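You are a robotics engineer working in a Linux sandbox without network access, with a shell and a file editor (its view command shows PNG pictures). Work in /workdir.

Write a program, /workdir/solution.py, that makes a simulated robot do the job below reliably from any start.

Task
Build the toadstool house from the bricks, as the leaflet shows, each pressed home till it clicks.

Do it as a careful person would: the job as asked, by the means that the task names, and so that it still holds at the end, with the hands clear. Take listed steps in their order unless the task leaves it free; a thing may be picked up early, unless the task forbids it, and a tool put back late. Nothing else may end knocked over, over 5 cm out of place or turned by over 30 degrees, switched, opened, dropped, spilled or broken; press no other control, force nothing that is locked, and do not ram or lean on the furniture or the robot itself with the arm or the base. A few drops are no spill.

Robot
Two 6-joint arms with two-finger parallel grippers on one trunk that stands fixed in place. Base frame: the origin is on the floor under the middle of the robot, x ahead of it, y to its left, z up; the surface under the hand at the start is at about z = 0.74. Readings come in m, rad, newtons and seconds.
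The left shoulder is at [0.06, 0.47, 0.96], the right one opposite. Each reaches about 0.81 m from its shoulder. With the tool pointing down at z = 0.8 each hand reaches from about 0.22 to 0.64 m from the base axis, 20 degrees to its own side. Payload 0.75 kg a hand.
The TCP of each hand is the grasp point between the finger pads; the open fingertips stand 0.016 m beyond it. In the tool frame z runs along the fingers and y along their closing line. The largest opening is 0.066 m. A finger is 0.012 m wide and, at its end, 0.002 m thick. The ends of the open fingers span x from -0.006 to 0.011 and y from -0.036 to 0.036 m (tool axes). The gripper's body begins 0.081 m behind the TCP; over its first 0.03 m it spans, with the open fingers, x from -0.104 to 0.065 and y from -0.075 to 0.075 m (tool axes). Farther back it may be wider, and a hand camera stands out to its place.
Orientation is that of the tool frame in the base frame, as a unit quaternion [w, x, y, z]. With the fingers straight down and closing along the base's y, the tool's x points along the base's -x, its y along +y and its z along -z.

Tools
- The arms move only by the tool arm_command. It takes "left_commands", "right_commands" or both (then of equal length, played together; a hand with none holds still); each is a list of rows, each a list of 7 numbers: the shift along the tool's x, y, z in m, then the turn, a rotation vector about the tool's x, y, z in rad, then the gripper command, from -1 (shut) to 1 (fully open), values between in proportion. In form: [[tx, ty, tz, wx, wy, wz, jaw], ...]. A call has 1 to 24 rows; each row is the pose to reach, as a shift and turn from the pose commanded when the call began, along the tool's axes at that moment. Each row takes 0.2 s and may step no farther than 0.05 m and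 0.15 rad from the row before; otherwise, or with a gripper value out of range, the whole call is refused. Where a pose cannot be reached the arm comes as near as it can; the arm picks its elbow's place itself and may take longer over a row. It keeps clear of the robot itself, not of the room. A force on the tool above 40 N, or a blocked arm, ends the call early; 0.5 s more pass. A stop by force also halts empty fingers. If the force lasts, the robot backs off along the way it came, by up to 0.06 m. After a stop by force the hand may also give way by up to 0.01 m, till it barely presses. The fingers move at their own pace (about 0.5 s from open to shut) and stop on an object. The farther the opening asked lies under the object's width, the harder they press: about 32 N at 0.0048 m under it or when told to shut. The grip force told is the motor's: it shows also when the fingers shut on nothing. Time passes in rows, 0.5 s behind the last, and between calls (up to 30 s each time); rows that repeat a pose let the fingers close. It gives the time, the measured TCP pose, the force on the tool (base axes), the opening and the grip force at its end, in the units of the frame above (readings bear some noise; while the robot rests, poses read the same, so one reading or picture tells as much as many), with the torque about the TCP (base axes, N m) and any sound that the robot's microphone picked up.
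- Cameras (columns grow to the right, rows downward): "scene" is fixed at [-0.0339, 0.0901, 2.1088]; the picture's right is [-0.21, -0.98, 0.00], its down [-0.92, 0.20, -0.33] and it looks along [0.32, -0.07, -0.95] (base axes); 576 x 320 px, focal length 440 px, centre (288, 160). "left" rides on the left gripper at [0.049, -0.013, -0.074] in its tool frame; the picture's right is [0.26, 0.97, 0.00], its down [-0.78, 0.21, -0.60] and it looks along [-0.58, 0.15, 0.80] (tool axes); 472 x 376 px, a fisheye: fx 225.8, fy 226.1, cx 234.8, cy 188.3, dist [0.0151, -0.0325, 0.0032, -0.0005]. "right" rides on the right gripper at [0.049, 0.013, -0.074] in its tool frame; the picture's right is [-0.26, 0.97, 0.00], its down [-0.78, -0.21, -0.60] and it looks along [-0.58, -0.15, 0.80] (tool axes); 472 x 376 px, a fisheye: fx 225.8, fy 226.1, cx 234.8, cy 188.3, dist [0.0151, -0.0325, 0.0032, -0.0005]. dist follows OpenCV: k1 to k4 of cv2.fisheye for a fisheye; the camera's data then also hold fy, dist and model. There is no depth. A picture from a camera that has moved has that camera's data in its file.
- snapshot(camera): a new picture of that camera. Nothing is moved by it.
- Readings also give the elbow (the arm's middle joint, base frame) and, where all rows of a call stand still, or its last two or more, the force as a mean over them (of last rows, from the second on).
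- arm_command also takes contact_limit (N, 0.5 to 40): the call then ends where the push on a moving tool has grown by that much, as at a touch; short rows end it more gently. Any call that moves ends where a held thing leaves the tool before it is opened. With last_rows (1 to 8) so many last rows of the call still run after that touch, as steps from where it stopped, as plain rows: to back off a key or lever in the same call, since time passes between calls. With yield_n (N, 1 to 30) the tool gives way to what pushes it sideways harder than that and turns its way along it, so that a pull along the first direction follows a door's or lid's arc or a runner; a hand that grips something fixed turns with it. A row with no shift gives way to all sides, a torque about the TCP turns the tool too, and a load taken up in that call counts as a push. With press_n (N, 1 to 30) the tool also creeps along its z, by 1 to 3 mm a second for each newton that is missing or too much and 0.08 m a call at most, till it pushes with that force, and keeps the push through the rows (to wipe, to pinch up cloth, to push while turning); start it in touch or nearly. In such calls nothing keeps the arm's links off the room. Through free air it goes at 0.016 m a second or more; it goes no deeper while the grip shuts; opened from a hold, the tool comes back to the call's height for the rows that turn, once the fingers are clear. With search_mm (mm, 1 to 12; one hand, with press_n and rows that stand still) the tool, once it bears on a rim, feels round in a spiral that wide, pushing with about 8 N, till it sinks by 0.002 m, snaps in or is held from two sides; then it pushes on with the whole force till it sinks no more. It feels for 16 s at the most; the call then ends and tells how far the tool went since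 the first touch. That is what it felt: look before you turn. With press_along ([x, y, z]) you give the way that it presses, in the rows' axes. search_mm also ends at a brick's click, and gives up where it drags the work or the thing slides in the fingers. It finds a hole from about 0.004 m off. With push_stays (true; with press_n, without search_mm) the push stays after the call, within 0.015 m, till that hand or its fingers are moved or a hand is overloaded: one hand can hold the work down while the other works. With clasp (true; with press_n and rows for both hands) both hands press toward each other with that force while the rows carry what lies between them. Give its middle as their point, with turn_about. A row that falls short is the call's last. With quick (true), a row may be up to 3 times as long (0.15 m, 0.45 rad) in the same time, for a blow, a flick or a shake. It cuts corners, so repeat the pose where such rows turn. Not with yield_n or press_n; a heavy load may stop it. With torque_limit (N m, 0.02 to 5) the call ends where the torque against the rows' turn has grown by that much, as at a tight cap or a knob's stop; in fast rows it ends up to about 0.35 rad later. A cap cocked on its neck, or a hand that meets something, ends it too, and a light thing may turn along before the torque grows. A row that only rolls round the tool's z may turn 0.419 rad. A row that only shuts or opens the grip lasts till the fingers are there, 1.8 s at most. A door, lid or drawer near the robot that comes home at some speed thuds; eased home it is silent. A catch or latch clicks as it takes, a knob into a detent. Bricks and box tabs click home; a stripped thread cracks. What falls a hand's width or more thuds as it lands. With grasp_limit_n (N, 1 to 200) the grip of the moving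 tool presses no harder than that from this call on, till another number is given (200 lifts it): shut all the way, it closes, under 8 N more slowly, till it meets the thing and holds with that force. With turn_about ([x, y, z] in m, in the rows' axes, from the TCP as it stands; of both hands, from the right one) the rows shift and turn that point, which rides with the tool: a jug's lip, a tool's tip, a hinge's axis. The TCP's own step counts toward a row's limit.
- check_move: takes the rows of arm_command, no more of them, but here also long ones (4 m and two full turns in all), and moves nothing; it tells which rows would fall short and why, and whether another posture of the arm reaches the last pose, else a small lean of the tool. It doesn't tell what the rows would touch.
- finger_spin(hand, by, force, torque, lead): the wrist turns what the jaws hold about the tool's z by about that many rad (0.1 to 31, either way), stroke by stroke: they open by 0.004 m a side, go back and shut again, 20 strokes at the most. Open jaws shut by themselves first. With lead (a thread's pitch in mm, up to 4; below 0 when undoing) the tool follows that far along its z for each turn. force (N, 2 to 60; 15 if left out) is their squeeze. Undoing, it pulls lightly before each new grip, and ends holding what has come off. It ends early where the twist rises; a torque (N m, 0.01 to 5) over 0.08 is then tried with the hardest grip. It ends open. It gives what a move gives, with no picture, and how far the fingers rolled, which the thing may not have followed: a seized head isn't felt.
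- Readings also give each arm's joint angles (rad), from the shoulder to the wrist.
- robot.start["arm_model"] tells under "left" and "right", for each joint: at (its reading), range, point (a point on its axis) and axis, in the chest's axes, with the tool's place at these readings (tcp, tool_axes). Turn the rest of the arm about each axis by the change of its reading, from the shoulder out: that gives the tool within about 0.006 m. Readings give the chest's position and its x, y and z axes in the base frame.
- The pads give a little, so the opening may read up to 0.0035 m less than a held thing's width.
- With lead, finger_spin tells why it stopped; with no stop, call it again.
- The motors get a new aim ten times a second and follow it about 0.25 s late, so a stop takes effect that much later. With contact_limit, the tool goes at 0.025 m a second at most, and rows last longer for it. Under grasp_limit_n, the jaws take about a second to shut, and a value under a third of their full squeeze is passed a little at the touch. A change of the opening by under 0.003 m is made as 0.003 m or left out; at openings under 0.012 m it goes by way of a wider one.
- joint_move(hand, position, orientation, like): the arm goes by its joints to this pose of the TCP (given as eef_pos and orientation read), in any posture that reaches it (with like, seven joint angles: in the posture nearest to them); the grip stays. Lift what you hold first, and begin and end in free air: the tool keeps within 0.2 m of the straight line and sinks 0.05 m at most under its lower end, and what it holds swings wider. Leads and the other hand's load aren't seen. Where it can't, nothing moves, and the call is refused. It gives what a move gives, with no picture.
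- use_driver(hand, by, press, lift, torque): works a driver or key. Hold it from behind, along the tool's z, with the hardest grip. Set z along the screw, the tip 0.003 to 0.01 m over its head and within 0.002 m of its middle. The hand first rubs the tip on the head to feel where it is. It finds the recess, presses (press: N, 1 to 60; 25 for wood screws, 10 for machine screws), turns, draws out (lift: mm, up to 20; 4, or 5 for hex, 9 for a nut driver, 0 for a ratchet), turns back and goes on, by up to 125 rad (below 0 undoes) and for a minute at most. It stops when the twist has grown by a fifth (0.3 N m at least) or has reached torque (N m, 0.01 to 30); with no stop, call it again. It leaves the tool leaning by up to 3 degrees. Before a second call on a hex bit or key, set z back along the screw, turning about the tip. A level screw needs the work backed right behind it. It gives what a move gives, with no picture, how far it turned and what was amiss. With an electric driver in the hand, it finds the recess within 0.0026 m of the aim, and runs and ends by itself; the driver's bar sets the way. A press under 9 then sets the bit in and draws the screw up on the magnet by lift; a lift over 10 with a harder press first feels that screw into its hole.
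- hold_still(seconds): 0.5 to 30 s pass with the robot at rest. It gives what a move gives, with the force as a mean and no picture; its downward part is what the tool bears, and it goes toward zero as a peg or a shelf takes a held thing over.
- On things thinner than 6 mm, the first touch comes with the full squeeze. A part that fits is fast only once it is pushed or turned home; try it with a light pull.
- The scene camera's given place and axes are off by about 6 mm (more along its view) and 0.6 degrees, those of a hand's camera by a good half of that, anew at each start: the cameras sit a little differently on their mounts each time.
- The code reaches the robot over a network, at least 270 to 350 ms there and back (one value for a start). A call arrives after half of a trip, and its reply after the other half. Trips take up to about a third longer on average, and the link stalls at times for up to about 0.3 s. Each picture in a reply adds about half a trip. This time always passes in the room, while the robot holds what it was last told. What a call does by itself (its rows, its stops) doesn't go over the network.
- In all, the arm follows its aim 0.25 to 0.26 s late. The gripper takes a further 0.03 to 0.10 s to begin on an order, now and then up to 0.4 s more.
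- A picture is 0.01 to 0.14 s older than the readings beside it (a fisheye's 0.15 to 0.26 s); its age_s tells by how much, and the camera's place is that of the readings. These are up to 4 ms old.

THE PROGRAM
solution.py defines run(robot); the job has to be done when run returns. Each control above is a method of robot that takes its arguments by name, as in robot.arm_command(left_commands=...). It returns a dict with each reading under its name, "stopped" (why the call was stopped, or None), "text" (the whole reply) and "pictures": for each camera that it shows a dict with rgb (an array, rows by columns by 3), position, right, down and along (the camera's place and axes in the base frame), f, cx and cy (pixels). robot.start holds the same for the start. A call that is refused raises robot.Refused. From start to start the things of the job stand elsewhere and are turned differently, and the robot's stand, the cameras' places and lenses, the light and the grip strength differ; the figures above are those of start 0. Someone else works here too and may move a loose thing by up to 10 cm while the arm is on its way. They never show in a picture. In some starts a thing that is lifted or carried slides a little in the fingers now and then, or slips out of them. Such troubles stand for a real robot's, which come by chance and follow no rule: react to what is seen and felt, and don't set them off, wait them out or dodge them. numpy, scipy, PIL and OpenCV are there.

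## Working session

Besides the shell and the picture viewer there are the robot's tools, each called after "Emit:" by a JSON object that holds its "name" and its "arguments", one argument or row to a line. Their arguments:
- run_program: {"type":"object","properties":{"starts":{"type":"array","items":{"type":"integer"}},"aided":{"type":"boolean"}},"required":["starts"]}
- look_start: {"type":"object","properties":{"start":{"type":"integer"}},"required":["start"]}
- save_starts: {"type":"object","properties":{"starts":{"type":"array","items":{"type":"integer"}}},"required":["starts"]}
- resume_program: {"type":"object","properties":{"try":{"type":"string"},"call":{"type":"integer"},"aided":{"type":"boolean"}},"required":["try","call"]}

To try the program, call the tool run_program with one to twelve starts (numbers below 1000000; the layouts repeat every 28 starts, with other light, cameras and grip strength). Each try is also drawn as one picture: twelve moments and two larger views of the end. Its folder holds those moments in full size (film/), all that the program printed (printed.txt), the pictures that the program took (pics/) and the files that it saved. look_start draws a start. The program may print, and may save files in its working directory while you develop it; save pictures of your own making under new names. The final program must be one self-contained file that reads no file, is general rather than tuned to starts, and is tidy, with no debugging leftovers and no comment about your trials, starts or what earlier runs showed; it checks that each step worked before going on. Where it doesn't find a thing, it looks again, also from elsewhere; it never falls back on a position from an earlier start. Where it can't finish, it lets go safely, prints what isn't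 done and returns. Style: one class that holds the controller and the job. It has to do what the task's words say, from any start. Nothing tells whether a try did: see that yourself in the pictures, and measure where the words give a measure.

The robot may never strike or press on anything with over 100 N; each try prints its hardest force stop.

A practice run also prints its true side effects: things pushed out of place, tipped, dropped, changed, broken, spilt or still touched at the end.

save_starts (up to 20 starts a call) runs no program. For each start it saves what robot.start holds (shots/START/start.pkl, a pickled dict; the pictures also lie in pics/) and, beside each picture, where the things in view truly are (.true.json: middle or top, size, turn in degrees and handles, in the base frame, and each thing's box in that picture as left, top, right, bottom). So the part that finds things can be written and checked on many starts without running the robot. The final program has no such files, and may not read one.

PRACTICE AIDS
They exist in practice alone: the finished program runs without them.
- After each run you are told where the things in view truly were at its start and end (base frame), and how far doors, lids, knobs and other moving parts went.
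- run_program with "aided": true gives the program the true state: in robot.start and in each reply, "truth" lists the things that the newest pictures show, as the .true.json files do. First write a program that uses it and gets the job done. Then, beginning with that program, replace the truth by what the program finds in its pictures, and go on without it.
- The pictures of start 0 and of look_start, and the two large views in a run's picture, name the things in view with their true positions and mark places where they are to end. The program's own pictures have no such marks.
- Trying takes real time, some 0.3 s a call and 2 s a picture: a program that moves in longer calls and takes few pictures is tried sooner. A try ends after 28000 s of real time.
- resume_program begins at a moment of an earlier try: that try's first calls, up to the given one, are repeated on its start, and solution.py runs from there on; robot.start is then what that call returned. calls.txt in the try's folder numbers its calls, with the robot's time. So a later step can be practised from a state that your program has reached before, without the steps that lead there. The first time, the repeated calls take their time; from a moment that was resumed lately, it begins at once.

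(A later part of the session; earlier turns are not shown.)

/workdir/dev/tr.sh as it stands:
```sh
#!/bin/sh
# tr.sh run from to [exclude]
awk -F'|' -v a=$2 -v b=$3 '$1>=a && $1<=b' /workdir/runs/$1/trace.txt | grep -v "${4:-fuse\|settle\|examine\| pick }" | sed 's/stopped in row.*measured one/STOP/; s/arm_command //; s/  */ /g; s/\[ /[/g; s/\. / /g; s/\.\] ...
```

Emit:
{"name": "run_program", "arguments": {
  "starts": [77,67,2010,2004,2000,73,75,76,78,79,81,82]
}}

```text
start 77: the program ran to its end; ended at 1223 s after 664 calls; force stops 0; side effects: none; picture: runs/040_start77/film.png
truly, at the start (base frame, m): green base plate middle [0.624, 0.112, 0.745], turned -138.0 degrees; white two-by-two brick middle [0.377, -0.023, 0.752], turned 91.0 degrees; white two-by-two brick middle [0.437, -0.185, 0.752], turned 10.0 degrees; yellow two-by-two brick middle [0.358, -0.19, 0.752], turned 84.0 degrees; yellow two-by-two brick middle [0.414, 0.06, 0.752], turned -42.0 degrees; white two-by-six arch brick middle [0.596, -0.182, 0.752], turned 7.0 degrees; red two-by-four brick middle [0.472, -0.021, 0.752], turned -143.0 degrees; red two-by-four brick middle [0.567, -0.043, 0.752], turned 41.0 degrees; white two-by-two brick middle [0.377, -0.081, 0.752], turned -89.0 degrees; red two-by-two brick middle [0.519, 0.245, 0.752], turned 55.0 degrees; red two-by-two sloped brick middle [0.511, 0.31, 0.752], turned -136.0 degrees; red two-by-two sloped brick middle [0.394, -0.261, 0.752], turned -63.0 degrees; red two-by-two brick middle [0.382, 0.131, 0.752], turned 140.0 degrees; red two-by-two sloped brick middle [0.332, -0.286, 0.752], turned -10.0 degrees; white two-by-two sloped brick middle [0.331, 0.286, 0.752], turned -101.0 degrees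; red two-by-four building plate middle [0.492, 0.435, 0.745], turned 51.0 degrees
truly, at the end (base frame, m): green base plate middle [0.505, 0.226, 0.745], turned -106.0 degrees; white two-by-two brick middle [0.529, 0.253, 0.758], turned -106.0 degrees; white two-by-two brick middle [0.525, 0.237, 0.835], turned 164.0 degrees; yellow two-by-two brick middle [0.512, 0.191, 0.777], turned -16.0 degrees; yellow two-by-two brick middle [0.529, 0.253, 0.777], turned 74.0 degrees; white two-by-six arch brick middle [0.521, 0.222, 0.796], turned 74.0 degrees; red two-by-four brick middle [0.529, 0.253, 0.816], turned 74.0 degrees; red two-by-four brick middle [0.512, 0.191, 0.816], turned 74.0 degrees; white two-by-two brick middle [0.512, 0.191, 0.758], turned 164.0 degrees; red two-by-two brick middle [0.516, 0.207, 0.835], turned -16.0 degrees; red two-by-two sloped brick middle [0.534, 0.268, 0.835], turned 74.0 degrees; red two-by-two sloped brick middle [0.507, 0.176, 0.835], turned -106.0 degrees; red two-by-two brick middle [0.521, 0.222, 0.854], turned 74.0 degrees; red two-by-two sloped brick middle [0.53, 0.253, 0.854], turned 74.0 degrees; white two-by-two sloped brick middle [0.512, 0.191, 0.854], turned -106.0 degrees; red two-by-four building plate middle [0.521, 0.222, 0.867], turned -106.0 degrees
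With 4 of 17 bricks built in: the house isn't where it was
The house is built.

start 67: the program ran to its end; ended at 1114 s after 653 calls; force stops 0; side effects: none; picture: runs/040_start67/film.png
truly, at the start (base frame, m): green base plate middle [0.516, 0.029, 0.745], turned 173.0 degrees; white two-by-two brick middle [0.324, -0.066, 0.752], turned -163.0 degrees; white two-by-two brick middle [0.336, -0.3, 0.752], turned -158.0 degrees; yellow two-by-two brick middle [0.469, -0.073, 0.752], turned -80.0 degrees; yellow two-by-two brick middle [0.376, 0.016, 0.752], turned -6.0 degrees; white two-by-six arch brick middle [0.447, -0.274, 0.752], turned 21.0 degrees; red two-by-four brick middle [0.495, 0.368, 0.752], turned 119.0 degrees; red two-by-four brick middle [0.492, -0.159, 0.752], turned -133.0 degrees; white two-by-two brick middle [0.3, -0.148, 0.752], turned 56.0 degrees; red two-by-two brick middle [0.302, 0.168, 0.752], turned 75.0 degrees; red two-by-two sloped brick middle [0.41, 0.438, 0.752], turned 11.0 degrees; red two-by-two sloped brick middle [0.264, 0.048, 0.752], turned 174.0 degrees; red two-by-two brick middle [0.402, 0.129, 0.752], turned 11.0 degrees; red two-by-two sloped brick middle [0.418, -0.145, 0.752], turned -101.0 degrees; white two-by-two sloped brick middle [0.37, 0.067, 0.752], turned 169.0 degrees; red two-by-four building plate middle [0.542, 0.198, 0.745], turned 41.0 degrees
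truly, at the end (base frame, m): green base plate middle [0.495, 0.243, 0.745], turned -133.0 degrees; white two-by-two brick middle [0.528, 0.256, 0.758], turned -43.0 degrees; white two-by-two brick middle [0.517, 0.244, 0.835], turned -43.0 degrees; yellow two-by-two brick middle [0.485, 0.209, 0.777], turned -133.0 degrees; yellow two-by-two brick middle [0.528, 0.256, 0.777], turned 137.0 degrees; white two-by-six arch brick middle [0.507, 0.232, 0.797], turned 47.0 degrees; red two-by-four brick middle [0.528, 0.256, 0.816], turned -133.0 degrees; red two-by-four brick middle [0.485, 0.209, 0.816], turned -133.0 degrees; white two-by-two brick middle [0.485, 0.209, 0.758], turned -43.0 degrees; red two-by-two brick middle [0.506, 0.232, 0.854], turned -43.0 degrees; red two-by-two sloped brick middle [0.539, 0.267, 0.835], turned 47.0 degrees; red two-by-two sloped brick middle [0.474, 0.197, 0.835], turned -133.0 degrees; red two-by-two brick middle [0.496, 0.221, 0.835], turned -43.0 degrees; red two-by-two sloped brick middle [0.528, 0.256, 0.854], turned 47.0 degrees; white two-by-two sloped brick middle [0.485, 0.209, 0.854], turned -133.0 degrees; red two-by-four building plate middle [0.506, 0.232, 0.867], turned -133.0 degrees
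The house is built.

start 2010: the program ran to its end; ended at 1309 s after 721 calls; force stops 0; side effects: none; picture: runs/040_start2010/film.png
truly, at the start (base frame, m): green base plate middle [0.518, 0.038, 0.745], turned -31.0 degrees; white two-by-two brick middle [0.375, 0.091, 0.752], turned -82.0 degrees; white two-by-two brick middle [0.602, -0.076, 0.752], turned 110.0 degrees; yellow two-by-two brick middle [0.411, -0.19, 0.752], turned -106.0 degrees; yellow two-by-two brick middle [0.373, 0.199, 0.752], turned 55.0 degrees; white two-by-six arch brick middle [0.412, -0.398, 0.752], turned -122.0 degrees; red two-by-four brick middle [0.481, -0.128, 0.752], turned -33.0 degrees; red two-by-four brick middle [0.499, 0.185, 0.752], turned 168.0 degrees; white two-by-two brick middle [0.305, -0.113, 0.752], turned -85.0 degrees; red two-by-two brick middle [0.454, 0.277, 0.752], turned 64.0 degrees; red two-by-two sloped brick middle [0.316, 0.103, 0.752], turned -180.0 degrees; red two-by-two sloped brick middle [0.502, -0.214, 0.752], turned 51.0 degrees; red two-by-two brick middle [0.295, 0.172, 0.752], turned 175.0 degrees; red two-by-two sloped brick middle [0.525, -0.318, 0.752], turned 160.0 degrees; white two-by-two sloped brick middle [0.645, 0.334, 0.752], turned 149.0 degrees; red two-by-four building plate middle [0.357, 0.314, 0.745], turned -20.0 degrees
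truly, at the end (base frame, m): green base plate middle [0.461, 0.17, 0.745], turned 11.0 degrees; white two-by-two brick middle [0.496, 0.161, 0.758], turned -79.0 degrees; white two-by-two brick middle [0.48, 0.158, 0.835], turned -169.0 degrees; yellow two-by-two brick middle [0.433, 0.149, 0.777], turned 101.0 degrees; yellow two-by-two brick middle [0.496, 0.161, 0.777], turned 101.0 degrees; white two-by-six arch brick middle [0.464, 0.155, 0.796], turned -169.0 degrees; red two-by-four brick middle [0.433, 0.149, 0.816], turned 11.0 degrees; red two-by-four brick middle [0.496, 0.161, 0.816], turned -169.0 degrees; white two-by-two brick middle [0.433, 0.149, 0.758], turned 101.0 degrees; red two-by-two brick middle [0.449, 0.152, 0.835], turned -79.0 degrees; red two-by-two sloped brick middle [0.512, 0.164, 0.835], turned 11.0 degrees; red two-by-two sloped brick middle [0.417, 0.146, 0.835], turned -169.0 degrees; red two-by-two brick middle [0.465, 0.155, 0.854], turned 101.0 degrees; red two-by-two sloped brick middle [0.496, 0.161, 0.854], turned 11.0 degrees; white two-by-two sloped brick middle [0.433, 0.149, 0.854], turned -169.0 degrees; red two-by-four building plate middle [0.464, 0.155, 0.867], turned -169.0 degrees
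The house is built.

start 2004: the program ran to its end; ended at 1115 s after 615 calls; force stops 0; side effects: none; picture: runs/040_start2004/film.png
truly, at the start (base frame, m): green base plate middle [0.321, -0.118, 0.745], turned -150.0 degrees; white two-by-two brick middle [0.517, 0.005, 0.752], turned 138.0 degrees; white two-by-two brick middle [0.457, -0.309, 0.752], turned 130.0 degrees; yellow two-by-two brick middle [0.419, -0.387, 0.752], turned -39.0 degrees; yellow two-by-two brick middle [0.526, 0.114, 0.752], turned 133.0 degrees; white two-by-six arch brick middle [0.398, 0.057, 0.752], turned 71.0 degrees; red two-by-four brick middle [0.43, 0.397, 0.752], turned -115.0 degrees; red two-by-four brick middle [0.452, -0.164, 0.752], turned -4.0 degrees; white two-by-two brick middle [0.526, -0.136, 0.752], turned 120.0 degrees; red two-by-two brick middle [0.419, 0.296, 0.752], turned 35.0 degrees; red two-by-two sloped brick middle [0.491, 0.216, 0.752], turned 135.0 degrees; red two-by-two sloped brick middle [0.323, -0.381, 0.752], turned -142.0 degrees; red two-by-two brick middle [0.35, 0.223, 0.752], turned -38.0 degrees; red two-by-two sloped brick middle [0.467, -0.066, 0.752], turned -77.0 degrees; white two-by-two sloped brick middle [0.271, 0.129, 0.752], turned -104.0 degrees; red two-by-four building plate middle [0.271, 0.328, 0.745], turned 166.0 degrees
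truly, at the end (base frame, m): green base plate middle [0.391, 0.068, 0.745], turned -156.0 degrees; white two-by-two brick middle [0.426, 0.066, 0.758], turned -156.0 degrees; white two-by-two brick middle [0.412, 0.059, 0.835], turned -156.0 degrees; yellow two-by-two brick middle [0.368, 0.04, 0.777], turned -156.0 degrees; yellow two-by-two brick middle [0.426, 0.066, 0.777], turned -156.0 degrees; white two-by-six arch brick middle [0.397, 0.053, 0.797], turned 24.0 degrees; red two-by-four brick middle [0.426, 0.066, 0.816], turned -156.0 degrees; red two-by-four brick middle [0.368, 0.04, 0.816], turned 24.0 degrees; white two-by-two brick middle [0.368, 0.04, 0.758], turned 24.0 degrees; red two-by-two brick middle [0.397, 0.053, 0.854], turned -66.0 degrees; red two-by-two sloped brick middle [0.441, 0.073, 0.835], turned 24.0 degrees; red two-by-two sloped brick middle [0.426, 0.066, 0.854], turned 24.0 degrees; red two-by-two brick middle [0.383, 0.046, 0.835], turned -156.0 degrees; red two-by-two sloped brick middle [0.353, 0.033, 0.835], turned -156.0 degrees; white two-by-two sloped brick middle [0.368, 0.04, 0.854], turned -156.0 degrees; red two-by-four building plate middle [0.397, 0.053, 0.867], turned 24.0 degrees
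The house is built.

start 2000: the program ran to its end; ended at 1229 s after 683 calls; force stops 0; side effects: none; picture: runs/040_start2000/film.png
truly, at the start (base frame, m): green base plate middle [0.584, 0.091, 0.745], turned -86.0 degrees; white two-by-two brick middle [0.473, 0.034, 0.752], turned 58.0 degrees; white two-by-two brick middle [0.34, -0.194, 0.752], turned -160.0 degrees; yellow two-by-two brick middle [0.589, -0.038, 0.752], turned 145.0 degrees; yellow two-by-two brick middle [0.416, 0.1, 0.752], turned 14.0 degrees; white two-by-six arch brick middle [0.618, -0.233, 0.752], turned -169.0 degrees; red two-by-four brick middle [0.486, -0.059, 0.752], turned -82.0 degrees; red two-by-four brick middle [0.372, -0.091, 0.752], turned 26.0 degrees; white two-by-two brick middle [0.58, -0.399, 0.752], turned -59.0 degrees; red two-by-two brick middle [0.584, 0.198, 0.752], turned 54.0 degrees; red two-by-two sloped brick middle [0.501, 0.435, 0.752], turned 87.0 degrees; red two-by-two sloped brick middle [0.424, -0.341, 0.752], turned 54.0 degrees; red two-by-two brick middle [0.502, 0.238, 0.752], turned 58.0 degrees; red two-by-two sloped brick middle [0.498, -0.253, 0.752], turned -119.0 degrees; white two-by-two sloped brick middle [0.371, 0.297, 0.752], turned -179.0 degrees; red two-by-four building plate middle [0.572, 0.337, 0.745], turned 124.0 degrees
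truly, at the end (base frame, m): green base plate middle [0.435, 0.151, 0.745], turned -129.0 degrees; white two-by-two brick middle [0.468, 0.166, 0.758], turned 141.0 degrees; white two-by-two brick middle [0.427, 0.117, 0.758], turned -129.0 degrees; yellow two-by-two brick middle [0.427, 0.117, 0.777], turned 141.0 degrees; yellow two-by-two brick middle [0.468, 0.166, 0.777], turned 141.0 degrees; white two-by-six arch brick middle [0.447, 0.142, 0.796], turned 51.0 degrees; red two-by-four brick middle [0.427, 0.117, 0.816], turned -129.0 degrees; red two-by-four brick middle [0.468, 0.167, 0.816], turned -129.0 degrees; white two-by-two brick middle [0.457, 0.154, 0.835], turned 51.0 degrees; red two-by-two brick middle [0.447, 0.142, 0.854], turned -39.0 degrees; red two-by-two sloped brick middle [0.478, 0.179, 0.835], turned 51.0 degrees; red two-by-two brick middle [0.437, 0.129, 0.835], turned -129.0 degrees; red two-by-two sloped brick middle [0.417, 0.104, 0.835], turned -129.0 degrees; white two-by-two sloped brick middle [0.427, 0.117, 0.854], turned -129.0 degrees; red two-by-four building plate middle [0.447, 0.142, 0.867], turned 51.0 degrees; orange round brick middle [0.44, 0.209, 0.758], turned -39.0 degrees
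The house is built.

start 73: the program ran to its end; ended at 1089 s after 608 calls; force stops 0; side effects: none; picture: runs/040_start73/film.png
truly, at the start (base frame, m): green base plate middle [0.511, -0.019, 0.745], turned 43.0 degrees; white two-by-two brick middle [0.308, -0.291, 0.752], turned 105.0 degrees; white two-by-two brick middle [0.603, -0.137, 0.752], turned -76.0 degrees; yellow two-by-two brick middle [0.377, -0.136, 0.752], turned -88.0 degrees; yellow two-by-two brick middle [0.524, 0.208, 0.752], turned 118.0 degrees; white two-by-six arch brick middle [0.507, -0.327, 0.752], turned -50.0 degrees; red two-by-four brick middle [0.324, 0.456, 0.752], turned 12.0 degrees; red two-by-four brick middle [0.409, -0.207, 0.752], turned -42.0 degrees; white two-by-two brick middle [0.372, 0.203, 0.752], turned 167.0 degrees; red two-by-two brick middle [0.373, 0.136, 0.752], turned -163.0 degrees; red two-by-two sloped brick middle [0.531, 0.428, 0.752], turned 143.0 degrees; red two-by-two sloped brick middle [0.343, -0.029, 0.752], turned -39.0 degrees; red two-by-two brick middle [0.453, 0.169, 0.752], turned 27.0 degrees; red two-by-two sloped brick middle [0.343, -0.371, 0.752], turned 165.0 degrees; white two-by-two sloped brick middle [0.379, 0.065, 0.752], turned 114.0 degrees; red two-by-four building plate middle [0.412, 0.301, 0.745], turned 127.0 degrees
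truly, at the end (base frame, m): green base plate middle [0.409, 0.065, 0.745], turned 37.0 degrees; white two-by-two brick middle [0.431, 0.062, 0.835], turned -143.0 degrees; white two-by-two brick middle [0.393, 0.033, 0.758], turned -143.0 degrees; yellow two-by-two brick middle [0.393, 0.033, 0.777], turned -143.0 degrees; yellow two-by-two brick middle [0.444, 0.072, 0.777], turned -143.0 degrees; white two-by-six arch brick middle [0.419, 0.053, 0.796], turned 37.0 degrees; red two-by-four brick middle [0.444, 0.072, 0.816], turned 37.0 degrees; red two-by-four brick middle [0.393, 0.033, 0.816], turned 37.0 degrees; white two-by-two brick middle [0.444, 0.072, 0.758], turned -143.0 degrees; red two-by-two brick middle [0.406, 0.043, 0.835], turned -53.0 degrees; red two-by-two sloped brick middle [0.38, 0.024, 0.835], turned -143.0 degrees; red two-by-two sloped brick middle [0.457, 0.082, 0.835], turned 37.0 degrees; red two-by-two brick middle [0.419, 0.052, 0.854], turned -53.0 degrees; red two-by-two sloped brick middle [0.444, 0.072, 0.854], turned 37.0 degrees; white two-by-two sloped brick middle [0.393, 0.033, 0.854], turned -143.0 degrees; red two-by-four building plate middle [0.419, 0.052, 0.867], turned 37.0 degrees
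The house is built.

start 75: the program ran to its end; ended at 1148 s after 638 calls; force stops 0; side effects: none; picture: runs/040_start75/film.png
truly, at the start (base frame, m): green base plate middle [0.437, -0.057, 0.745], turned -164.0 degrees; white two-by-two brick middle [0.394, -0.275, 0.752], turned -91.0 degrees; white two-by-two brick middle [0.553, 0.034, 0.752], turned -5.0 degrees; yellow two-by-two brick middle [0.428, -0.162, 0.752], turned -6.0 degrees; yellow two-by-two brick middle [0.324, -0.002, 0.752], turned 48.0 degrees; white two-by-six arch brick middle [0.48, -0.378, 0.752], turned 54.0 degrees; red two-by-four brick middle [0.429, 0.235, 0.752], turned -32.0 degrees; red two-by-four brick middle [0.534, -0.163, 0.752], turned 21.0 degrees; white two-by-two brick middle [0.521, 0.136, 0.752], turned -147.0 degrees; red two-by-two brick middle [0.519, 0.363, 0.752], turned -140.0 degrees; red two-by-two sloped brick middle [0.403, 0.046, 0.752], turned 174.0 degrees; red two-by-two sloped brick middle [0.487, -0.28, 0.752], turned 102.0 degrees; red two-by-two brick middle [0.434, 0.109, 0.752], turned -147.0 degrees; red two-by-two sloped brick middle [0.608, -0.196, 0.752], turned -102.0 degrees; white two-by-two sloped brick middle [0.456, 0.307, 0.752], turned -137.0 degrees; red two-by-four building plate middle [0.629, 0.214, 0.745], turned 109.0 degrees
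truly, at the end (base frame, m): green base plate middle [0.397, 0.138, 0.745], turned -166.0 degrees; white two-by-two brick middle [0.416, 0.126, 0.835], turned 104.0 degrees; white two-by-two brick middle [0.369, 0.114, 0.758], turned -166.0 degrees; yellow two-by-two brick middle [0.369, 0.114, 0.777], turned -76.0 degrees; yellow two-by-two brick middle [0.431, 0.13, 0.777], turned 104.0 degrees; white two-by-six arch brick middle [0.4, 0.122, 0.796], turned 14.0 degrees; red two-by-four brick middle [0.431, 0.13, 0.816], turned 14.0 degrees; red two-by-four brick middle [0.369, 0.114, 0.816], turned 14.0 degrees; white two-by-two brick middle [0.431, 0.13, 0.758], turned -76.0 degrees; red two-by-two brick middle [0.4, 0.122, 0.854], turned 104.0 degrees; red two-by-two sloped brick middle [0.447, 0.134, 0.835], turned 14.0 degrees; red two-by-two sloped brick middle [0.431, 0.13, 0.854], turned 14.0 degrees; red two-by-two brick middle [0.385, 0.118, 0.835], turned 104.0 degrees; red two-by-two sloped brick middle [0.354, 0.11, 0.835], turned -166.0 degrees; white two-by-two sloped brick middle [0.369, 0.114, 0.854], turned -166.0 degrees; red two-by-four building plate middle [0.4, 0.122, 0.867], turned 14.0 degrees
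The house is built.

start 76: the program ran to its end; ended at 1232 s after 693 calls; force stops 1, the hardest at 40 N; side effects: none; picture: runs/040_start76/film.png
truly, at the start (base frame, m): green base plate middle [0.396, 0.281, 0.745], turned -108.0 degrees; white two-by-two brick middle [0.465, 0.029, 0.752], turned -79.0 degrees; white two-by-two brick middle [0.383, -0.072, 0.752], turned -105.0 degrees; yellow two-by-two brick middle [0.477, -0.187, 0.752], turned 145.0 degrees; yellow two-by-two brick middle [0.345, 0.122, 0.752], turned -60.0 degrees; white two-by-six arch brick middle [0.59, -0.211, 0.752], turned -113.0 degrees; red two-by-four brick middle [0.558, 0.07, 0.752], turned -170.0 degrees; red two-by-four brick middle [0.64, -0.315, 0.752], turned 120.0 degrees; white two-by-two brick middle [0.43, -0.321, 0.752], turned 87.0 degrees; red two-by-two brick middle [0.539, 0.325, 0.752], turned 63.0 degrees; red two-by-two sloped brick middle [0.378, -0.003, 0.752], turned 10.0 degrees; red two-by-two sloped brick middle [0.345, -0.286, 0.752], turned 103.0 degrees; red two-by-two brick middle [0.364, 0.447, 0.752], turned 10.0 degrees; red two-by-two sloped brick middle [0.532, -0.112, 0.752], turned -82.0 degrees; white two-by-two sloped brick middle [0.271, 0.418, 0.752], turned 111.0 degrees; red two-by-four building plate middle [0.448, 0.429, 0.745], turned -23.0 degrees
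truly, at the end (base frame, m): green base plate middle [0.384, 0.288, 0.745], turned -111.0 degrees; white two-by-two brick middle [0.41, 0.312, 0.758], turned 69.0 degrees; white two-by-two brick middle [0.387, 0.252, 0.758], turned 159.0 degrees; yellow two-by-two brick middle [0.387, 0.252, 0.777], turned 69.0 degrees; yellow two-by-two brick middle [0.41, 0.312, 0.777], turned 69.0 degrees; white two-by-six arch brick middle [0.399, 0.282, 0.797], turned 69.0 degrees; red two-by-four brick middle [0.41, 0.312, 0.816], turned -111.0 degrees; red two-by-four brick middle [0.388, 0.252, 0.816], turned -111.0 degrees; white two-by-two brick middle [0.405, 0.297, 0.835], turned -111.0 degrees; red two-by-two brick middle [0.393, 0.267, 0.835], turned -21.0 degrees; red two-by-two sloped brick middle [0.416, 0.327, 0.835], turned 69.0 degrees; red two-by-two sloped brick middle [0.411, 0.312, 0.854], turned 69.0 degrees; red two-by-two sloped brick middle [0.382, 0.237, 0.835], turned -111.0 degrees; white two-by-two sloped brick middle [0.388, 0.252, 0.854], turned -111.0 degrees; red two-by-four building plate middle [0.399, 0.282, 0.867], turned -111.0 degrees; orange round brick middle [0.371, 0.344, 0.758], turned -111.0 degrees
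While pressing: the left arm was stopped: stopped in row 3 (left hand): the force on the tool passed its limit at 40 N (the readings are from after the stop); the commanded pose is now the measured one
The house is built.

start 78: the program ran to its end; ended at 1526 s after 894 calls; force stops 0; side effects: none; picture: runs/040_start78/film.png
truly, at the start (base frame, m): green base plate middle [0.518, 0.038, 0.745], turned -31.0 degrees; white two-by-two brick middle [0.375, 0.091, 0.752], turned -82.0 degrees; white two-by-two brick middle [0.602, -0.076, 0.752], turned 110.0 degrees; yellow two-by-two brick middle [0.411, -0.19, 0.752], turned -106.0 degrees; yellow two-by-two brick middle [0.373, 0.199, 0.752], turned 55.0 degrees; white two-by-six arch brick middle [0.412, -0.398, 0.752], turned -122.0 degrees; red two-by-four brick middle [0.481, -0.128, 0.752], turned -33.0 degrees; red two-by-four brick middle [0.499, 0.185, 0.752], turned 168.0 degrees; white two-by-two brick middle [0.305, -0.113, 0.752], turned -85.0 degrees; red two-by-two brick middle [0.454, 0.278, 0.752], turned 64.0 degrees; red two-by-two sloped brick middle [0.316, 0.103, 0.752], turned -180.0 degrees; red two-by-two sloped brick middle [0.502, -0.214, 0.752], turned 51.0 degrees; red two-by-two brick middle [0.295, 0.172, 0.752], turned 175.0 degrees; red two-by-two sloped brick middle [0.525, -0.317, 0.752], turned 160.0 degrees; white two-by-two sloped brick middle [0.645, 0.334, 0.752], turned 149.0 degrees; red two-by-four building plate middle [0.357, 0.314, 0.745], turned -20.0 degrees
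truly, at the end (base frame, m): green base plate middle [0.494, 0.16, 0.745], turned 3.0 degrees; white two-by-two brick middle [0.527, 0.146, 0.758], turned -87.0 degrees; white two-by-two brick middle [0.511, 0.145, 0.835], turned -177.0 degrees; yellow two-by-two brick middle [0.463, 0.142, 0.777], turned 93.0 degrees; yellow two-by-two brick middle [0.527, 0.146, 0.777], turned 93.0 degrees; white two-by-six arch brick middle [0.495, 0.144, 0.796], turned -177.0 degrees; red two-by-four brick middle [0.463, 0.142, 0.816], turned 3.0 degrees; red two-by-four brick middle [0.527, 0.146, 0.816], turned -177.0 degrees; white two-by-two brick middle [0.463, 0.143, 0.758], turned 93.0 degrees; red two-by-two brick middle [0.479, 0.143, 0.835], turned -87.0 degrees; red two-by-two sloped brick middle [0.543, 0.147, 0.835], turned 3.0 degrees; red two-by-two sloped brick middle [0.447, 0.141, 0.835], turned -177.0 degrees; red two-by-two brick middle [0.495, 0.144, 0.854], turned 94.0 degrees; red two-by-two sloped brick middle [0.527, 0.146, 0.854], turned 4.0 degrees; white two-by-two sloped brick middle [0.463, 0.142, 0.854], turned -176.0 degrees; red two-by-four building plate middle [0.495, 0.144, 0.867], turned -176.0 degrees
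With 8 of 17 bricks built in: the brick doesn't go onto its studs
The house is built.

start 79: the program ran to its end; ended at 1038 s after 581 calls; force stops 0; side effects: none; picture: runs/040_start79/film.png
truly, at the start (base frame, m): green base plate middle [0.505, -0.055, 0.745], turned 10.0 degrees; white two-by-two brick middle [0.299, 0.144, 0.752], turned 13.0 degrees; white two-by-two brick middle [0.331, -0.116, 0.752], turned 66.0 degrees; yellow two-by-two brick middle [0.351, 0.089, 0.752], turned -98.0 degrees; yellow two-by-two brick middle [0.309, 0.217, 0.752], turned 14.0 degrees; white two-by-six arch brick middle [0.402, -0.323, 0.752], turned -46.0 degrees; red two-by-four brick middle [0.343, 0.434, 0.752], turned -87.0 degrees; red two-by-four brick middle [0.564, 0.179, 0.752], turned 84.0 degrees; white two-by-two brick middle [0.39, -0.09, 0.752], turned 72.0 degrees; red two-by-two brick middle [0.507, 0.397, 0.752], turned 62.0 degrees; red two-by-two sloped brick middle [0.461, 0.139, 0.752], turned 163.0 degrees; red two-by-two sloped brick middle [0.277, 0.034, 0.752], turned 106.0 degrees; red two-by-two brick middle [0.572, 0.271, 0.752], turned 144.0 degrees; red two-by-two sloped brick middle [0.547, -0.195, 0.752], turned 31.0 degrees; white two-by-two sloped brick middle [0.464, 0.533, 0.752], turned 63.0 degrees; red two-by-four building plate middle [0.473, 0.33, 0.745], turned -165.0 degrees
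truly, at the end (base frame, m): green base plate middle [0.432, 0.153, 0.745], turned 35.0 degrees; white two-by-two brick middle [0.467, 0.159, 0.758], turned 125.0 degrees; white two-by-two brick middle [0.454, 0.149, 0.835], turned 125.0 degrees; yellow two-by-two brick middle [0.467, 0.159, 0.777], turned -55.0 degrees; yellow two-by-two brick middle [0.415, 0.122, 0.777], turned -55.0 degrees; white two-by-six arch brick middle [0.441, 0.14, 0.797], turned 35.0 degrees; red two-by-four brick middle [0.415, 0.122, 0.816], turned -145.0 degrees; red two-by-four brick middle [0.467, 0.158, 0.816], turned -145.0 degrees; white two-by-two brick middle [0.415, 0.122, 0.758], turned -55.0 degrees; red two-by-two brick middle [0.441, 0.14, 0.854], turned -55.0 degrees; red two-by-two sloped brick middle [0.402, 0.112, 0.835], turned -145.0 degrees; red two-by-two sloped brick middle [0.481, 0.168, 0.835], turned 35.0 degrees; red two-by-two brick middle [0.428, 0.131, 0.835], turned 35.0 degrees; red two-by-two sloped brick middle [0.468, 0.158, 0.854], turned 35.0 degrees; white two-by-two sloped brick middle [0.415, 0.121, 0.854], turned -145.0 degrees; red two-by-four building plate middle [0.441, 0.14, 0.867], turned 35.0 degrees
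The house is built.

start 81: the program ran to its end; ended at 1059 s after 586 calls; force stops 0; side effects: none; picture: runs/040_start81/film.png
truly, at the start (base frame, m): green base plate middle [0.524, -0.068, 0.745], turned 1.0 degrees; white two-by-two brick middle [0.472, 0.083, 0.752], turned -156.0 degrees; white two-by-two brick middle [0.39, -0.125, 0.752], turned -28.0 degrees; yellow two-by-two brick middle [0.339, -0.301, 0.752], turned 59.0 degrees; yellow two-by-two brick middle [0.344, 0.157, 0.752], turned 89.0 degrees; white two-by-six arch brick middle [0.642, -0.244, 0.752], turned 57.0 degrees; red two-by-four brick middle [0.301, 0.082, 0.752], turned -81.0 degrees; red two-by-four brick middle [0.511, -0.346, 0.752], turned 3.0 degrees; white two-by-two brick middle [0.431, -0.257, 0.752], turned 139.0 degrees; red two-by-two brick middle [0.532, 0.339, 0.752], turned -137.0 degrees; red two-by-two sloped brick middle [0.489, 0.154, 0.752], turned 162.0 degrees; red two-by-two sloped brick middle [0.363, -0.051, 0.752], turned 46.0 degrees; red two-by-two brick middle [0.374, 0.251, 0.752], turned -160.0 degrees; red two-by-two sloped brick middle [0.356, -0.208, 0.752], turned -177.0 degrees; white two-by-two sloped brick middle [0.559, 0.225, 0.752], turned -113.0 degrees; red two-by-four building plate middle [0.336, 0.388, 0.745], turned 114.0 degrees
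truly, at the end (base frame, m): green base plate middle [0.496, -0.204, 0.745], turned -42.0 degrees; red two-by-four brick middle [0.483, -0.171, 0.816], turned 138.0 degrees; white two-by-two brick middle [0.483, -0.171, 0.758], turned -132.0 degrees; red two-by-two sloped brick middle [0.483, -0.171, 0.854], turned 138.0 degrees; red two-by-two sloped brick middle [0.471, -0.16, 0.835], turned 138.0 degrees; red two-by-four building plate middle [0.507, -0.193, 0.867], turned -42.0 degrees; orange round brick middle [0.439, -0.196, 0.758], turned -43.0 degrees; blue round brick middle [0.51, -0.26, 0.758], turned -42.0 degrees
The house is built.

start 82: the program ran to its end; ended at 1105 s after 594 calls; force stops 0; side effects: none; picture: runs/040_start82/film.png
truly, at the start (base frame, m): green base plate middle [0.435, 0.072, 0.745], turned -151.0 degrees; white two-by-two brick middle [0.349, -0.232, 0.752], turned 29.0 degrees; white two-by-two brick middle [0.575, -0.023, 0.752], turned 145.0 degrees; yellow two-by-two brick middle [0.566, -0.265, 0.752], turned -50.0 degrees; yellow two-by-two brick middle [0.355, 0.202, 0.752], turned -69.0 degrees; white two-by-six arch brick middle [0.334, -0.094, 0.752], turned -111.0 degrees; red two-by-four brick middle [0.296, 0.009, 0.752], turned 24.0 degrees; red two-by-four brick middle [0.342, -0.388, 0.752], turned 142.0 degrees; white two-by-two brick middle [0.534, -0.346, 0.752], turned -15.0 degrees; red two-by-two brick middle [0.38, 0.431, 0.752], turned -38.0 degrees; red two-by-two sloped brick middle [0.579, 0.303, 0.752], turned 122.0 degrees; red two-by-two sloped brick middle [0.489, -0.271, 0.752], turned 143.0 degrees; red two-by-two brick middle [0.512, 0.222, 0.752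], turned 91.0 degrees; red two-by-two sloped brick middle [0.55, -0.112, 0.752], turned -177.0 degrees; white two-by-two sloped brick middle [0.401, 0.347, 0.752], turned -63.0 degrees; red two-by-four building plate middle [0.694, 0.277, 0.745], turned 74.0 degrees
truly, at the end (base frame, m): green base plate middle [0.432, 0.081, 0.745], turned -151.0 degrees; white two-by-two brick middle [0.412, 0.052, 0.758], turned -151.0 degrees; white two-by-two brick middle [0.468, 0.083, 0.758], turned 119.0 degrees; yellow two-by-two brick middle [0.412, 0.052, 0.777], turned -151.0 degrees; yellow two-by-two brick middle [0.467, 0.083, 0.777], turned 29.0 degrees; white two-by-six arch brick middle [0.439, 0.067, 0.797], turned -151.0 degrees; red two-by-four brick middle [0.467, 0.083, 0.816], turned 29.0 degrees; red two-by-four brick middle [0.411, 0.052, 0.816], turned -151.0 degrees; white two-by-two brick middle [0.453, 0.075, 0.835], turned 119.0 degrees; red two-by-two brick middle [0.439, 0.068, 0.854], turned -151.0 degrees; red two-by-two sloped brick middle [0.481, 0.091, 0.835], turned 29.0 degrees; red two-by-two sloped brick middle [0.467, 0.083, 0.854], turned 29.0 degrees; red two-by-two brick middle [0.425, 0.06, 0.835], turned -61.0 degrees; red two-by-two sloped brick middle [0.397, 0.044, 0.835], turned -151.0 degrees; white two-by-two sloped brick middle [0.411, 0.052, 0.854], turned -151.0 degrees; red two-by-four building plate middle [0.439, 0.068, 0.867], turned 29.0 degrees
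The house is built.
```

```bash
cd /workdir; grep -n "STEP 9\|STEP 10\|MISHAP" runs/040_start78/trace.txt; a=$(grep "STEP 9" runs/040_start78/trace.txt | cut -d'|' -f1); b=$(grep "STEP 10" runs/040_start78/trace.txt | cut -d'|' -f1); W=125 dev/tr.sh 040_start78 $a $b "fuse\|settle\|examine\|press 13\|raised" | sed 's/np.float64//g' | head -90
```

```text
438:446| STEP 9 red 2x2 758.4 clicks 8 
619:611| MISHAP the brick doesn't go onto its studs 
657:656| STEP 10 red slope 1064.7 clicks 9 
446| seat [-0 0 0.2 -0 -0 -0 ] match 0.82 col 0.74 n 173
446| STEP 9 red 2x2 758.4 clicks 8 
450| pick [-0.6 -0.2 -0.1 -0 -0.3 -0.2] [(0.0003), (-0.0001)]
451| gripped 30.4
455| held [-0.7 0.1 -0.1 0 0 -0.3] match 0.81 0.82 0.80 tilted by [0.1 0 0 0.1 -0.2 -0 ]
457| held [-0 -0 -0 0 0 -0] match 0.69 0.69 0.68 tilted by [0.1 0 0 0 -0.1 0.1]
460| TRY 7 [3.3 3.9 38.2 -1.2 2.4 -1.5] [-1.2, 1.6, 11.5]
462| press 19 [1.3 2.5 33.6 -2.2 4 -1.8] [3.0, -2.7, 20.9]
465| held [0 0 -0 -0 -0 -0] match 0.67 0.68 0.69 tilted by [-0.2 -0.1 0.1 -0.2 0.7 0 ]
472| TRY 7 [-5.5 -6.2 37.5 -2.5 7.8 -4.4] [-3.4, 3.3, 9.2]
474| press 19 [-7.2 -6.2 33.1 -2.9 8.1 -3.7] [-0.8, 0.8, 18.8]
477| held [0 0 -0 -0 -0 -0] match 0.63 0.62 0.66 tilted by [-0 -0 0.2 -0.2 0.5 0 ]
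482| TRY 7 [-5.4 5.9 34.6 0.9 7.4 -3.4] [2.2, -1.9, 13.6]
484| press 19 [-4 5.3 31.9 -3 7.5 -5.9] [-6.3, 4.3, 16.3]
487| held [-0 0 -0 0 0 0] match 0.65 0.69 0.67 tilted by [-0.1 -0 0.3 -0.1 0.6 -0.1]
490| held [-0 0 -0 -0 0 0] match 0.80 0.80 0.82 tilted by [0 0 0.3 -0.1 0.3 -0.1]
492| held [-0 0 -0 0 -0 0] match 0.65 0.64 0.67 tilted by [-0.1 -0 0.3 -0.1 0.5 -0.1]
498| TRY 7 [-0.5 -1.2 34 2 2 0.1] [4.7, -4.4, 15.2]
500| press 19 [0.5 0.6 30.5 0.4 4.1 -0.9] [-1.4, 0.5, 22.2]
501| press 25 [-1.2 1.7 29 1 4.9 -0.9] [3.0, -2.5, 28.1]
502| press 29 [-0.9 -1.7 27.8 0.8 4.8 -0.8] [1.5, -3.3, 29.5]
503| CLIPPED time_s: 843.7
504| press 32 [0.6 -2.6 31.4 0.8 4.8 -0.4] [-2.5, 1.5, -0.7]
505| press 35 [-1.9 -0.6 22.7 0.9 6.1 -0.9] [6.2, -6.9, 32.4]
508| held [0 0.1 -0.9 0 -0 -0 ] match 0.31 0.65 0.67 tilted by [-0.2 -0 -0 0 0.4 0 ]
511| TRY 7 [6.9 -4.6 34.5 -2 6 0.4] [-0.9, 1.0, 10.0]
513| press 19 [4.5 -5.4 30.4 -2.3 6.5 0.2] [-1.7, 0.9, 20.6]
514| press 25 [5.8 -4.9 30.6 -3.9 8.1 0.5] [-1.0, 0.1, 23.7]
515| press 31 [4.6 -5.6 28.3 -4.5 8.6 0.1] [4.9, -4.7, 32.7]
518| held [-0 0 -0 -0 -0 0] match 0.59 0.63 0.68 tilted by [-0.2 -0 0.5 -0.3 0.9 -0.1]
520| TRY 7 [-7.8 4.5 29.6 -6.1 12.2 -1.8] [-9.2, 7.2, 7.2]
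522| press 19 [-9.1 5.7 27 -7.2 13.3 -2.8] [-0.5, 0.9, 19.7]
523| press 25 [-9.2 5.9 26.1 -6.8 13.7 -2.8] [0.4, -0.9, 26.3]
524| press 30 [-9.9 5.6 24.8 -7.5 14.2 -2.8] [3.9, -5.2, 30.5]
525| press 32 [-11.9 7.1 27.2 -7 14.9 -2.9] [0.8, -1.3, 30.4]
526| press 35 [-11.2 8.2 26.6 -7.2 15.1 -3.4] [3.7, -3.8, 34.3]
529| held [0.2 -0.1 -0.6 -0 -0 -0 ] match 0.57 0.64 0.67 tilted by [-0.4 -0.1 -0.1 -0.3 1 -0.1]
532| held [-0 0 -0 -0 -0 -0] match 0.73 0.75 0.78 tilted by [-0.3 -0.1 -0.1 -0.3 0.8 -0.2]
534| held [0 -0 -0 -0 -0 0] match 0.61 0.62 0.69 tilted by [-0.4 -0.1 -0 -0.2 1.1 -0.2]
539| TRY 7 [-1.5 -0.4 36.7 -4.8 -0.1 -5.3] [-0.4, 0.0, 11.6]
541| press 19 [-1.4 -0.4 31.3 -6.2 1.3 -7.9] [4.4, -5.1, 24.8]
542| press 24 [-0.7 -1 30.5 -6.5 1.8 -8.3] [1.1, -2.6, 26.6]
543| press 29 [-0.6 -1.1 29.7 -6.6 1.8 -8.3] [5.9, -5.1, 33.1]
546| held [-0.3 -0 -0 -0 -0 0.2] match 0.54 0.62 0.63 tilted by [0 -0 0 -0 0 -0.1]
550| TRY 7 [-1.9 14.9 33.8 -5.7 4.3 1.4] [-6.8, 5.2, 8.5]
552| press 19 [-3.3 14.9 32 -7.4 5.2 0.9] [-5.8, 4.1, 18.1]
553| press 25 [-2 15.5 30.2 -7.7 5.2 1.5] [-2.7, 1.5, 22.4]
554| press 31 [-4.7 14.3 27.2 -7.8 5.8 1.5] [9.3, -8.1, 35.4]
557| held [0 0 0 -0 -0 0] match 0.64 0.65 0.66 tilted by [-0.1 -0.1 0.1 -0.2 0.5 -0 ]
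562| TRY 7 [-4.7 -9.6 41.3 -14.4 10.2 -0.1] [-8.6, 7.1, 8.5]
564| press 19 [-4.3 -8.7 39.2 -15.4 11 -0.4] [-6.1, 4.4, 17.3]
567| held [0 -0 0 -0 -0 -0] match 0.61 0.65 0.66 tilted by [-0.1 -0 0.1 -0.1 0.6 -0 ]
570| held [0 0 0 -0 -0 0] match 0.77 0.78 0.79 tilted by [0 0 0.1 -0.1 0.4 0 ]
572| held [0 0 0 -0 -0 -0] match 0.62 0.63 0.64 tilted by [-0.1 -0.1 0 -0.2 0.5 0 ]
574| TRY 7 [10.4 -1.2 38 -3.5 -3.9 1 ] [-1.9, 1.1, 10.4]
576| press 19 [8.7 -0.6 34 -5.6 -2.1 -1 ] [2.9, -3.4, 22.9]
577| press 25 [9.2 -1.7 30.6 -5.7 -2.3 -1.6] [3.2, -2.9, 27.0]
578| press 29 [8.5 -1.8 29.8 -5.7 -2.3 -1.6] [3.6, -3.3, 30.9]
579| press 32 [6.6 -0.9 28.6 -5.3 -1.8 -1.3] [6.9, -6.9, 38.5]
582| held [-0 0 -0 -0 0 0] match 0.65 0.64 0.64 tilted by [-0.1 -0 0.1 -0.1 0.3 -0.1]
587| TRY 7 [-16.5 -2.5 36.9 -6.1 4.6 -4.2] [0.2, 0.0, 11.4]
589| press 19 [-18 -1.5 33.4 -5.2 5.6 -4.2] [-2.2, 0.9, 20.3]
590| press 25 [-18.6 -3.2 30.3 -5 8.2 -3.3] [3.1, -2.5, 28.3]
591| press 29 [-19.8 -3.1 29.5 -5.2 9.3 -3.8] [-2.1, 1.3, 29.3]
592| press 32 [-19.1 -3.4 29.3 -4.5 8.9 -4.5] [-2.0, 1.1, 32.3]
593| press 34 [-19.5 -3.1 28.1 -4.6 8.8 -4.5] [5.2, -5.6, 36.4]
596| held [0.4 -0.1 -0.4 0 -0 -0 ] match 0.54 0.62 0.66 tilted by [-0.5 -0.1 -0.2 -0.2 1.1 -0 ]
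599| held [-0 -0 -0 0 -0 -0] match 0.74 0.73 0.81 tilted by [-0.4 -0.1 -0.2 -0.3 0.9 -0.1]
601| held [0 0 0 0 -0 -0] match 0.60 0.59 0.63 tilted by [-0.5 -0.1 -0.2 -0.1 1 0 ]
606| TRY 7 [-0.8 -1.3 38.8 -1.1 0.1 -0.5] [-3.4, 3.4, 9.8]
608| press 19 [-2 -1.5 34.7 -2.8 2.6 -0.3] [5.5, -5.1, 24.7]
611| held [-0 0 -0 0 0 0] match 0.68 0.67 0.69 tilted by [-0.5 -0.2 -0.3 -0.1 0.5 -0.2]
611| MISHAP the brick doesn't go onto its studs 
616| put [-1.9 1.1 -0.7 0 0.4 0.2]
625| pick [-1 1.1 -0.1 0 0 0 ] [(0.0002), (-0.0001)]
626| gripped 30.4
631| held [-0.5 0.1 0.2 0 0 -0.2] match 0.81 0.82 0.82 tilted by [0.1 -0 -0.1 0 -0.5 -0 ]
633| held [-0 0 -0 0 0 0] match 0.68 0.69 0.68 tilted by [-0 -0.1 -0 -0.1 -0.1 -0 ]
636| TRY 7 [6.3 -4.1 35.2 -1.1 -1.7 1.4] [-2.9, 1.7, 8.5]
638| press 19 [2.8 -3.3 30.4 -0.8 0.4 1.7] [2.5, -2.8, 21.2]
641| held [-0 0 -0 0 0 -0] match 0.68 0.68 0.70 tilted by [-0.1 -0 0 -0.1 0.1 0 ]
643| TRY 7 [-4.1 0.2 33.7 -0.2 4.8 0.1] [-2.2, 2.0, 8.2]
645| press 19 [-4.8 0.7 30.6 -1 5.5 1.5] [0.3, -0.7, 18.0]
648| held [0 -0 -0 -0 -0 -0] match 0.65 0.67 0.67 tilted by [-0 -0 0 -0.2 0.2 0.1]
650| TRY 7 [-2.2 7 21.9 -5.1 4.6 1.9] [-9.3, 8.1, 6.8]
651| ** None click
656| seat [0 -0 0.1 0 0 -0 ] match 0.80 col 1.00 n 133
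656| STEP 10 red slope 1064.7 clicks 9 
```

```bash
cd /workdir; c=$(grep "MISHAP" runs/040_start77/trace.txt | head -1| cut -d'|' -f1); W=140 dev/tr.sh 040_start77 $((c-16)) $((c+22)) "settle\|examine\|fuse [rwyob]" | sed 's/np.float64//g' | head -50; python dev/tries.py all 040 | tail -25
```

```text
271| TRY 7 [-1 6.5 44.7 3.9 -0.8 3.8] [-9.0, 4.7, 9.0]
272| press 13 [-2 6.1 40 3.6 -0.4 4.6] [-5.9, 3.6, 14.2]
273| press 19 [-7.9 6 25.7 4.1 -0.9 4.4] [-2.8, 2.6, 16.7]
274| press 25 [-10.1 9.5 23.9 5.2 0.1 4.7] [0.0, 0.1, 28.2]
275| CLIPPED time_s: 495.1
276| press 29 [-5.1 7 26.9 4.8 0.3 4.2] [3.2, -1.3, 2.9]
278| held [-0.6 -0 -0.4 0.1 -2.8 0.1] match 0.36 0.42 0.64 tilted by [0 0 0 0 0 0]
278| fuse green base [0.2 -0.1 5 -0.1 -0 -0.2] chi 47.5 match 0.60 col 1.00 n 576
278| raised 6.096206225713496
281| held [-0 -0 0 -0 0 0] match 0.67 0.67 0.67 tilted by [-0.1 -0 -0 -0.1 0.3 -0.1]
281| untracked green base [518.7 221.5] match 0.21 col 0.71 n 680
281| MISHAP the house isn't where it was 
283| untracked green base [518.7 221.5] match 0.20 col 0.38 n 718
283| HANGS 0.6235006074595028 0.989341559081242 574
290| fuse green base [-1.9 0.4 1.5 -0.6 0.2 0.2] chi 3.3 match 0.46 col 0.86 n 1184
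292| fuse green base [0.1 -0.1 1.9 -0.6 -0.3 -0.1] chi 7.1 match 0.47 col 0.96 n 1094
292| seat [-0 0 0.9 -0 -0 0 ] match 0.52 col 0.92 n 366
294| fuse green base [0 -0.8 -0.2 -0.4 -0 0.2] chi 2.4 match 0.46 col 0.93 n 1281
300| THUMB white arch [2.1 -2.1 23.4] -0.79 0.0201
301| TRY 7 [6 0 17.4 1.4 0.6 0.4] [-6.2, 4.2, 6.7]
302| ** None click
302| press 13 [11.5 -2.4 -2.3 0.3 -0.8 1 ] [2.4, -0.2, 14.4]
303| thumbed True -0.11426952948900837
81 512 15 red flat 0 n 2 [-0.  -0.1] -> [0.6 0.4 0.1 0.1 0. ] [13, 15, 17, 28] [4.9, 4.8, 2.3, 0.4] 3 
81 551 16 orange round 0 n 6 [-0.4 -0.1] -> [ 0.   0.  -0.2  0.1 -0.1] [7, 14] [2.8, -0.6] 1 
81 575 17 blue round 0 n 7 [-0.2  0.1] -> [ 0.2  0.7  0.5  0.1 -0.5] [9, 10] [2.9, 0.1] 1 
82 84 1 white 2x2 0 n 2 [-0.5 -0.1] -> [ 1.1 -0.5 -0.1 -0.5  0. ] [17, 14, 20] [4.9, 4.6, 4.2] None 
82 94 1 white 2x2 1 n 5 [-0.2  0.2] -> [-0.1 -0.2  0.1  0.1  0.1] [12, 14, 24] [2.6, 0.6, -0.1] 2 
82 130 2 white 2x2 0 n 2 [-0.  -0.3] -> [-0.5  0.8  0.2  0.2 -0.1] [9, 16, 19] [3.9, 3.8, 3.8] None 
82 143 2 white 2x2 1 n 8 [-0.2  0. ] -> [-0.3 -0.3 -0.2  0.9 -0.4] [13, 14, 21] [2.8, -0.1, -0.4] 2 
82 164 3 yellow 2x2 0 n 4 [-0.1  0.1] -> [-0.2  0.1 -0.1 -0.1  0.1] [10, 14] [2.4, -0.5] 1 
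82 198 4 yellow 2x2 0 n 4 [-0.1 -0.2] -> [ 0.  -0.   0.1 -0.   0.1] [8, 17] [2.7, -0.3] 1 
82 229 5 white arch 0 n 3 [-0.  0.] -> [0.1 0.3 0.1 0.1 0.2] [11, 12, 25] [3.7, 0.8, 0.4] 2 
82 252 6 red 2x4 0 n 4 [ 0.1 -0.5] -> [ 0.2  0.1  0.1 -0.2 -0. ] [18, 19, 28] [3.8, 3.8, 3.8] None 
82 260 6 red 2x4 1 n 3 [-0.4 -0. ] -> [ 0.1 -0.1 -0.2 -0.3  0.2] [11, 18, 22, 3] [2.8, 2.3, -0.1, -0.2] 3 
82 303 7 red 2x4 0 n 11 [0.4 0.3] -> [ 0.7 -0.1  0.2  0.1  0.1] [11, 18, 21, 29] [2.8, 1.6, -0.2, -0.8] 3 
82 343 8 white 2x2 0 n 6 [-0.2 -0. ] -> [ 0.1 -0.  -0.1 -0.2 -0.1] [10, 13] [2.9, -0.0] 1 
82 363 9 red 2x2 0 n 2 [0.2 0.2] -> [ 0.3  0.6  0.1  0.1 -0.1] [14, 16] [2.7, -0.1] 1 
82 384 10 red slope 0 n 3 [ 0.1 -0.4] -> [ 0.3  0.4  0.3 -0.2 -0.1] [12, 17, 20, 17] [2.7, -0.3, -0.5, -0.8] 3 
82 423 11 red slope 0 n 4 [-0.3 -0. ] -> [-0.4  0.3 -0.   0.   0.1] [12, 12] [2.2, -0.8] 1 
82 449 12 red 2x2 0 n 10 [ 0.2 -0.4] -> [ 0.1 -0.5 -0.1 -0.1  0.2] [10, 15] [2.4, -0.3] 1 
82 483 13 red slope 0 n 2 [-0.2 -0.2] -> [0.7 0.2 0.2 0.1 0.1] [15, 15] [1.2, -0.2] 1 
82 507 14 white slope 0 n 7 [-0.4 -0.1] -> [-0.2  0.2  0.4 -0.   0.2] [10, 13] [2.4, 0.0] 1 
82 535 15 red flat 0 n 3 [0.  0.2] -> [ 0.   0.2 -0.3  0.5 -0.2] [14, 16, 23, 23] [3.6, 2.5, 1.5, -2.6] 3 
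82 562 16 orange round 0 n 8 [-0.2 -0.1] -> [-0.1 -0.1 -0.7 -0.9 -0.2] [9, 13] [2.7, -0.0] 1 
82 582 17 blue round 0 n 3 [-0.2  0.2] -> [ 0.3  0.2  0.3 -0.2  0.5] [10, 11, 19] [3.1, 0.2, -0.1] 2 
[(0.3, 72, 58), (0.5, 72, 63), (0.7, 65, 47), (0.9, 23, 13), (1.2, 31, 13), (1.6, 18, 4), (9, 4, 0)]
first try ok 0.78 settles [ 0 10 47 66 48 33 26 13 15  6  7 14] stops 0 thumbs 9 thumb clicks 7
```

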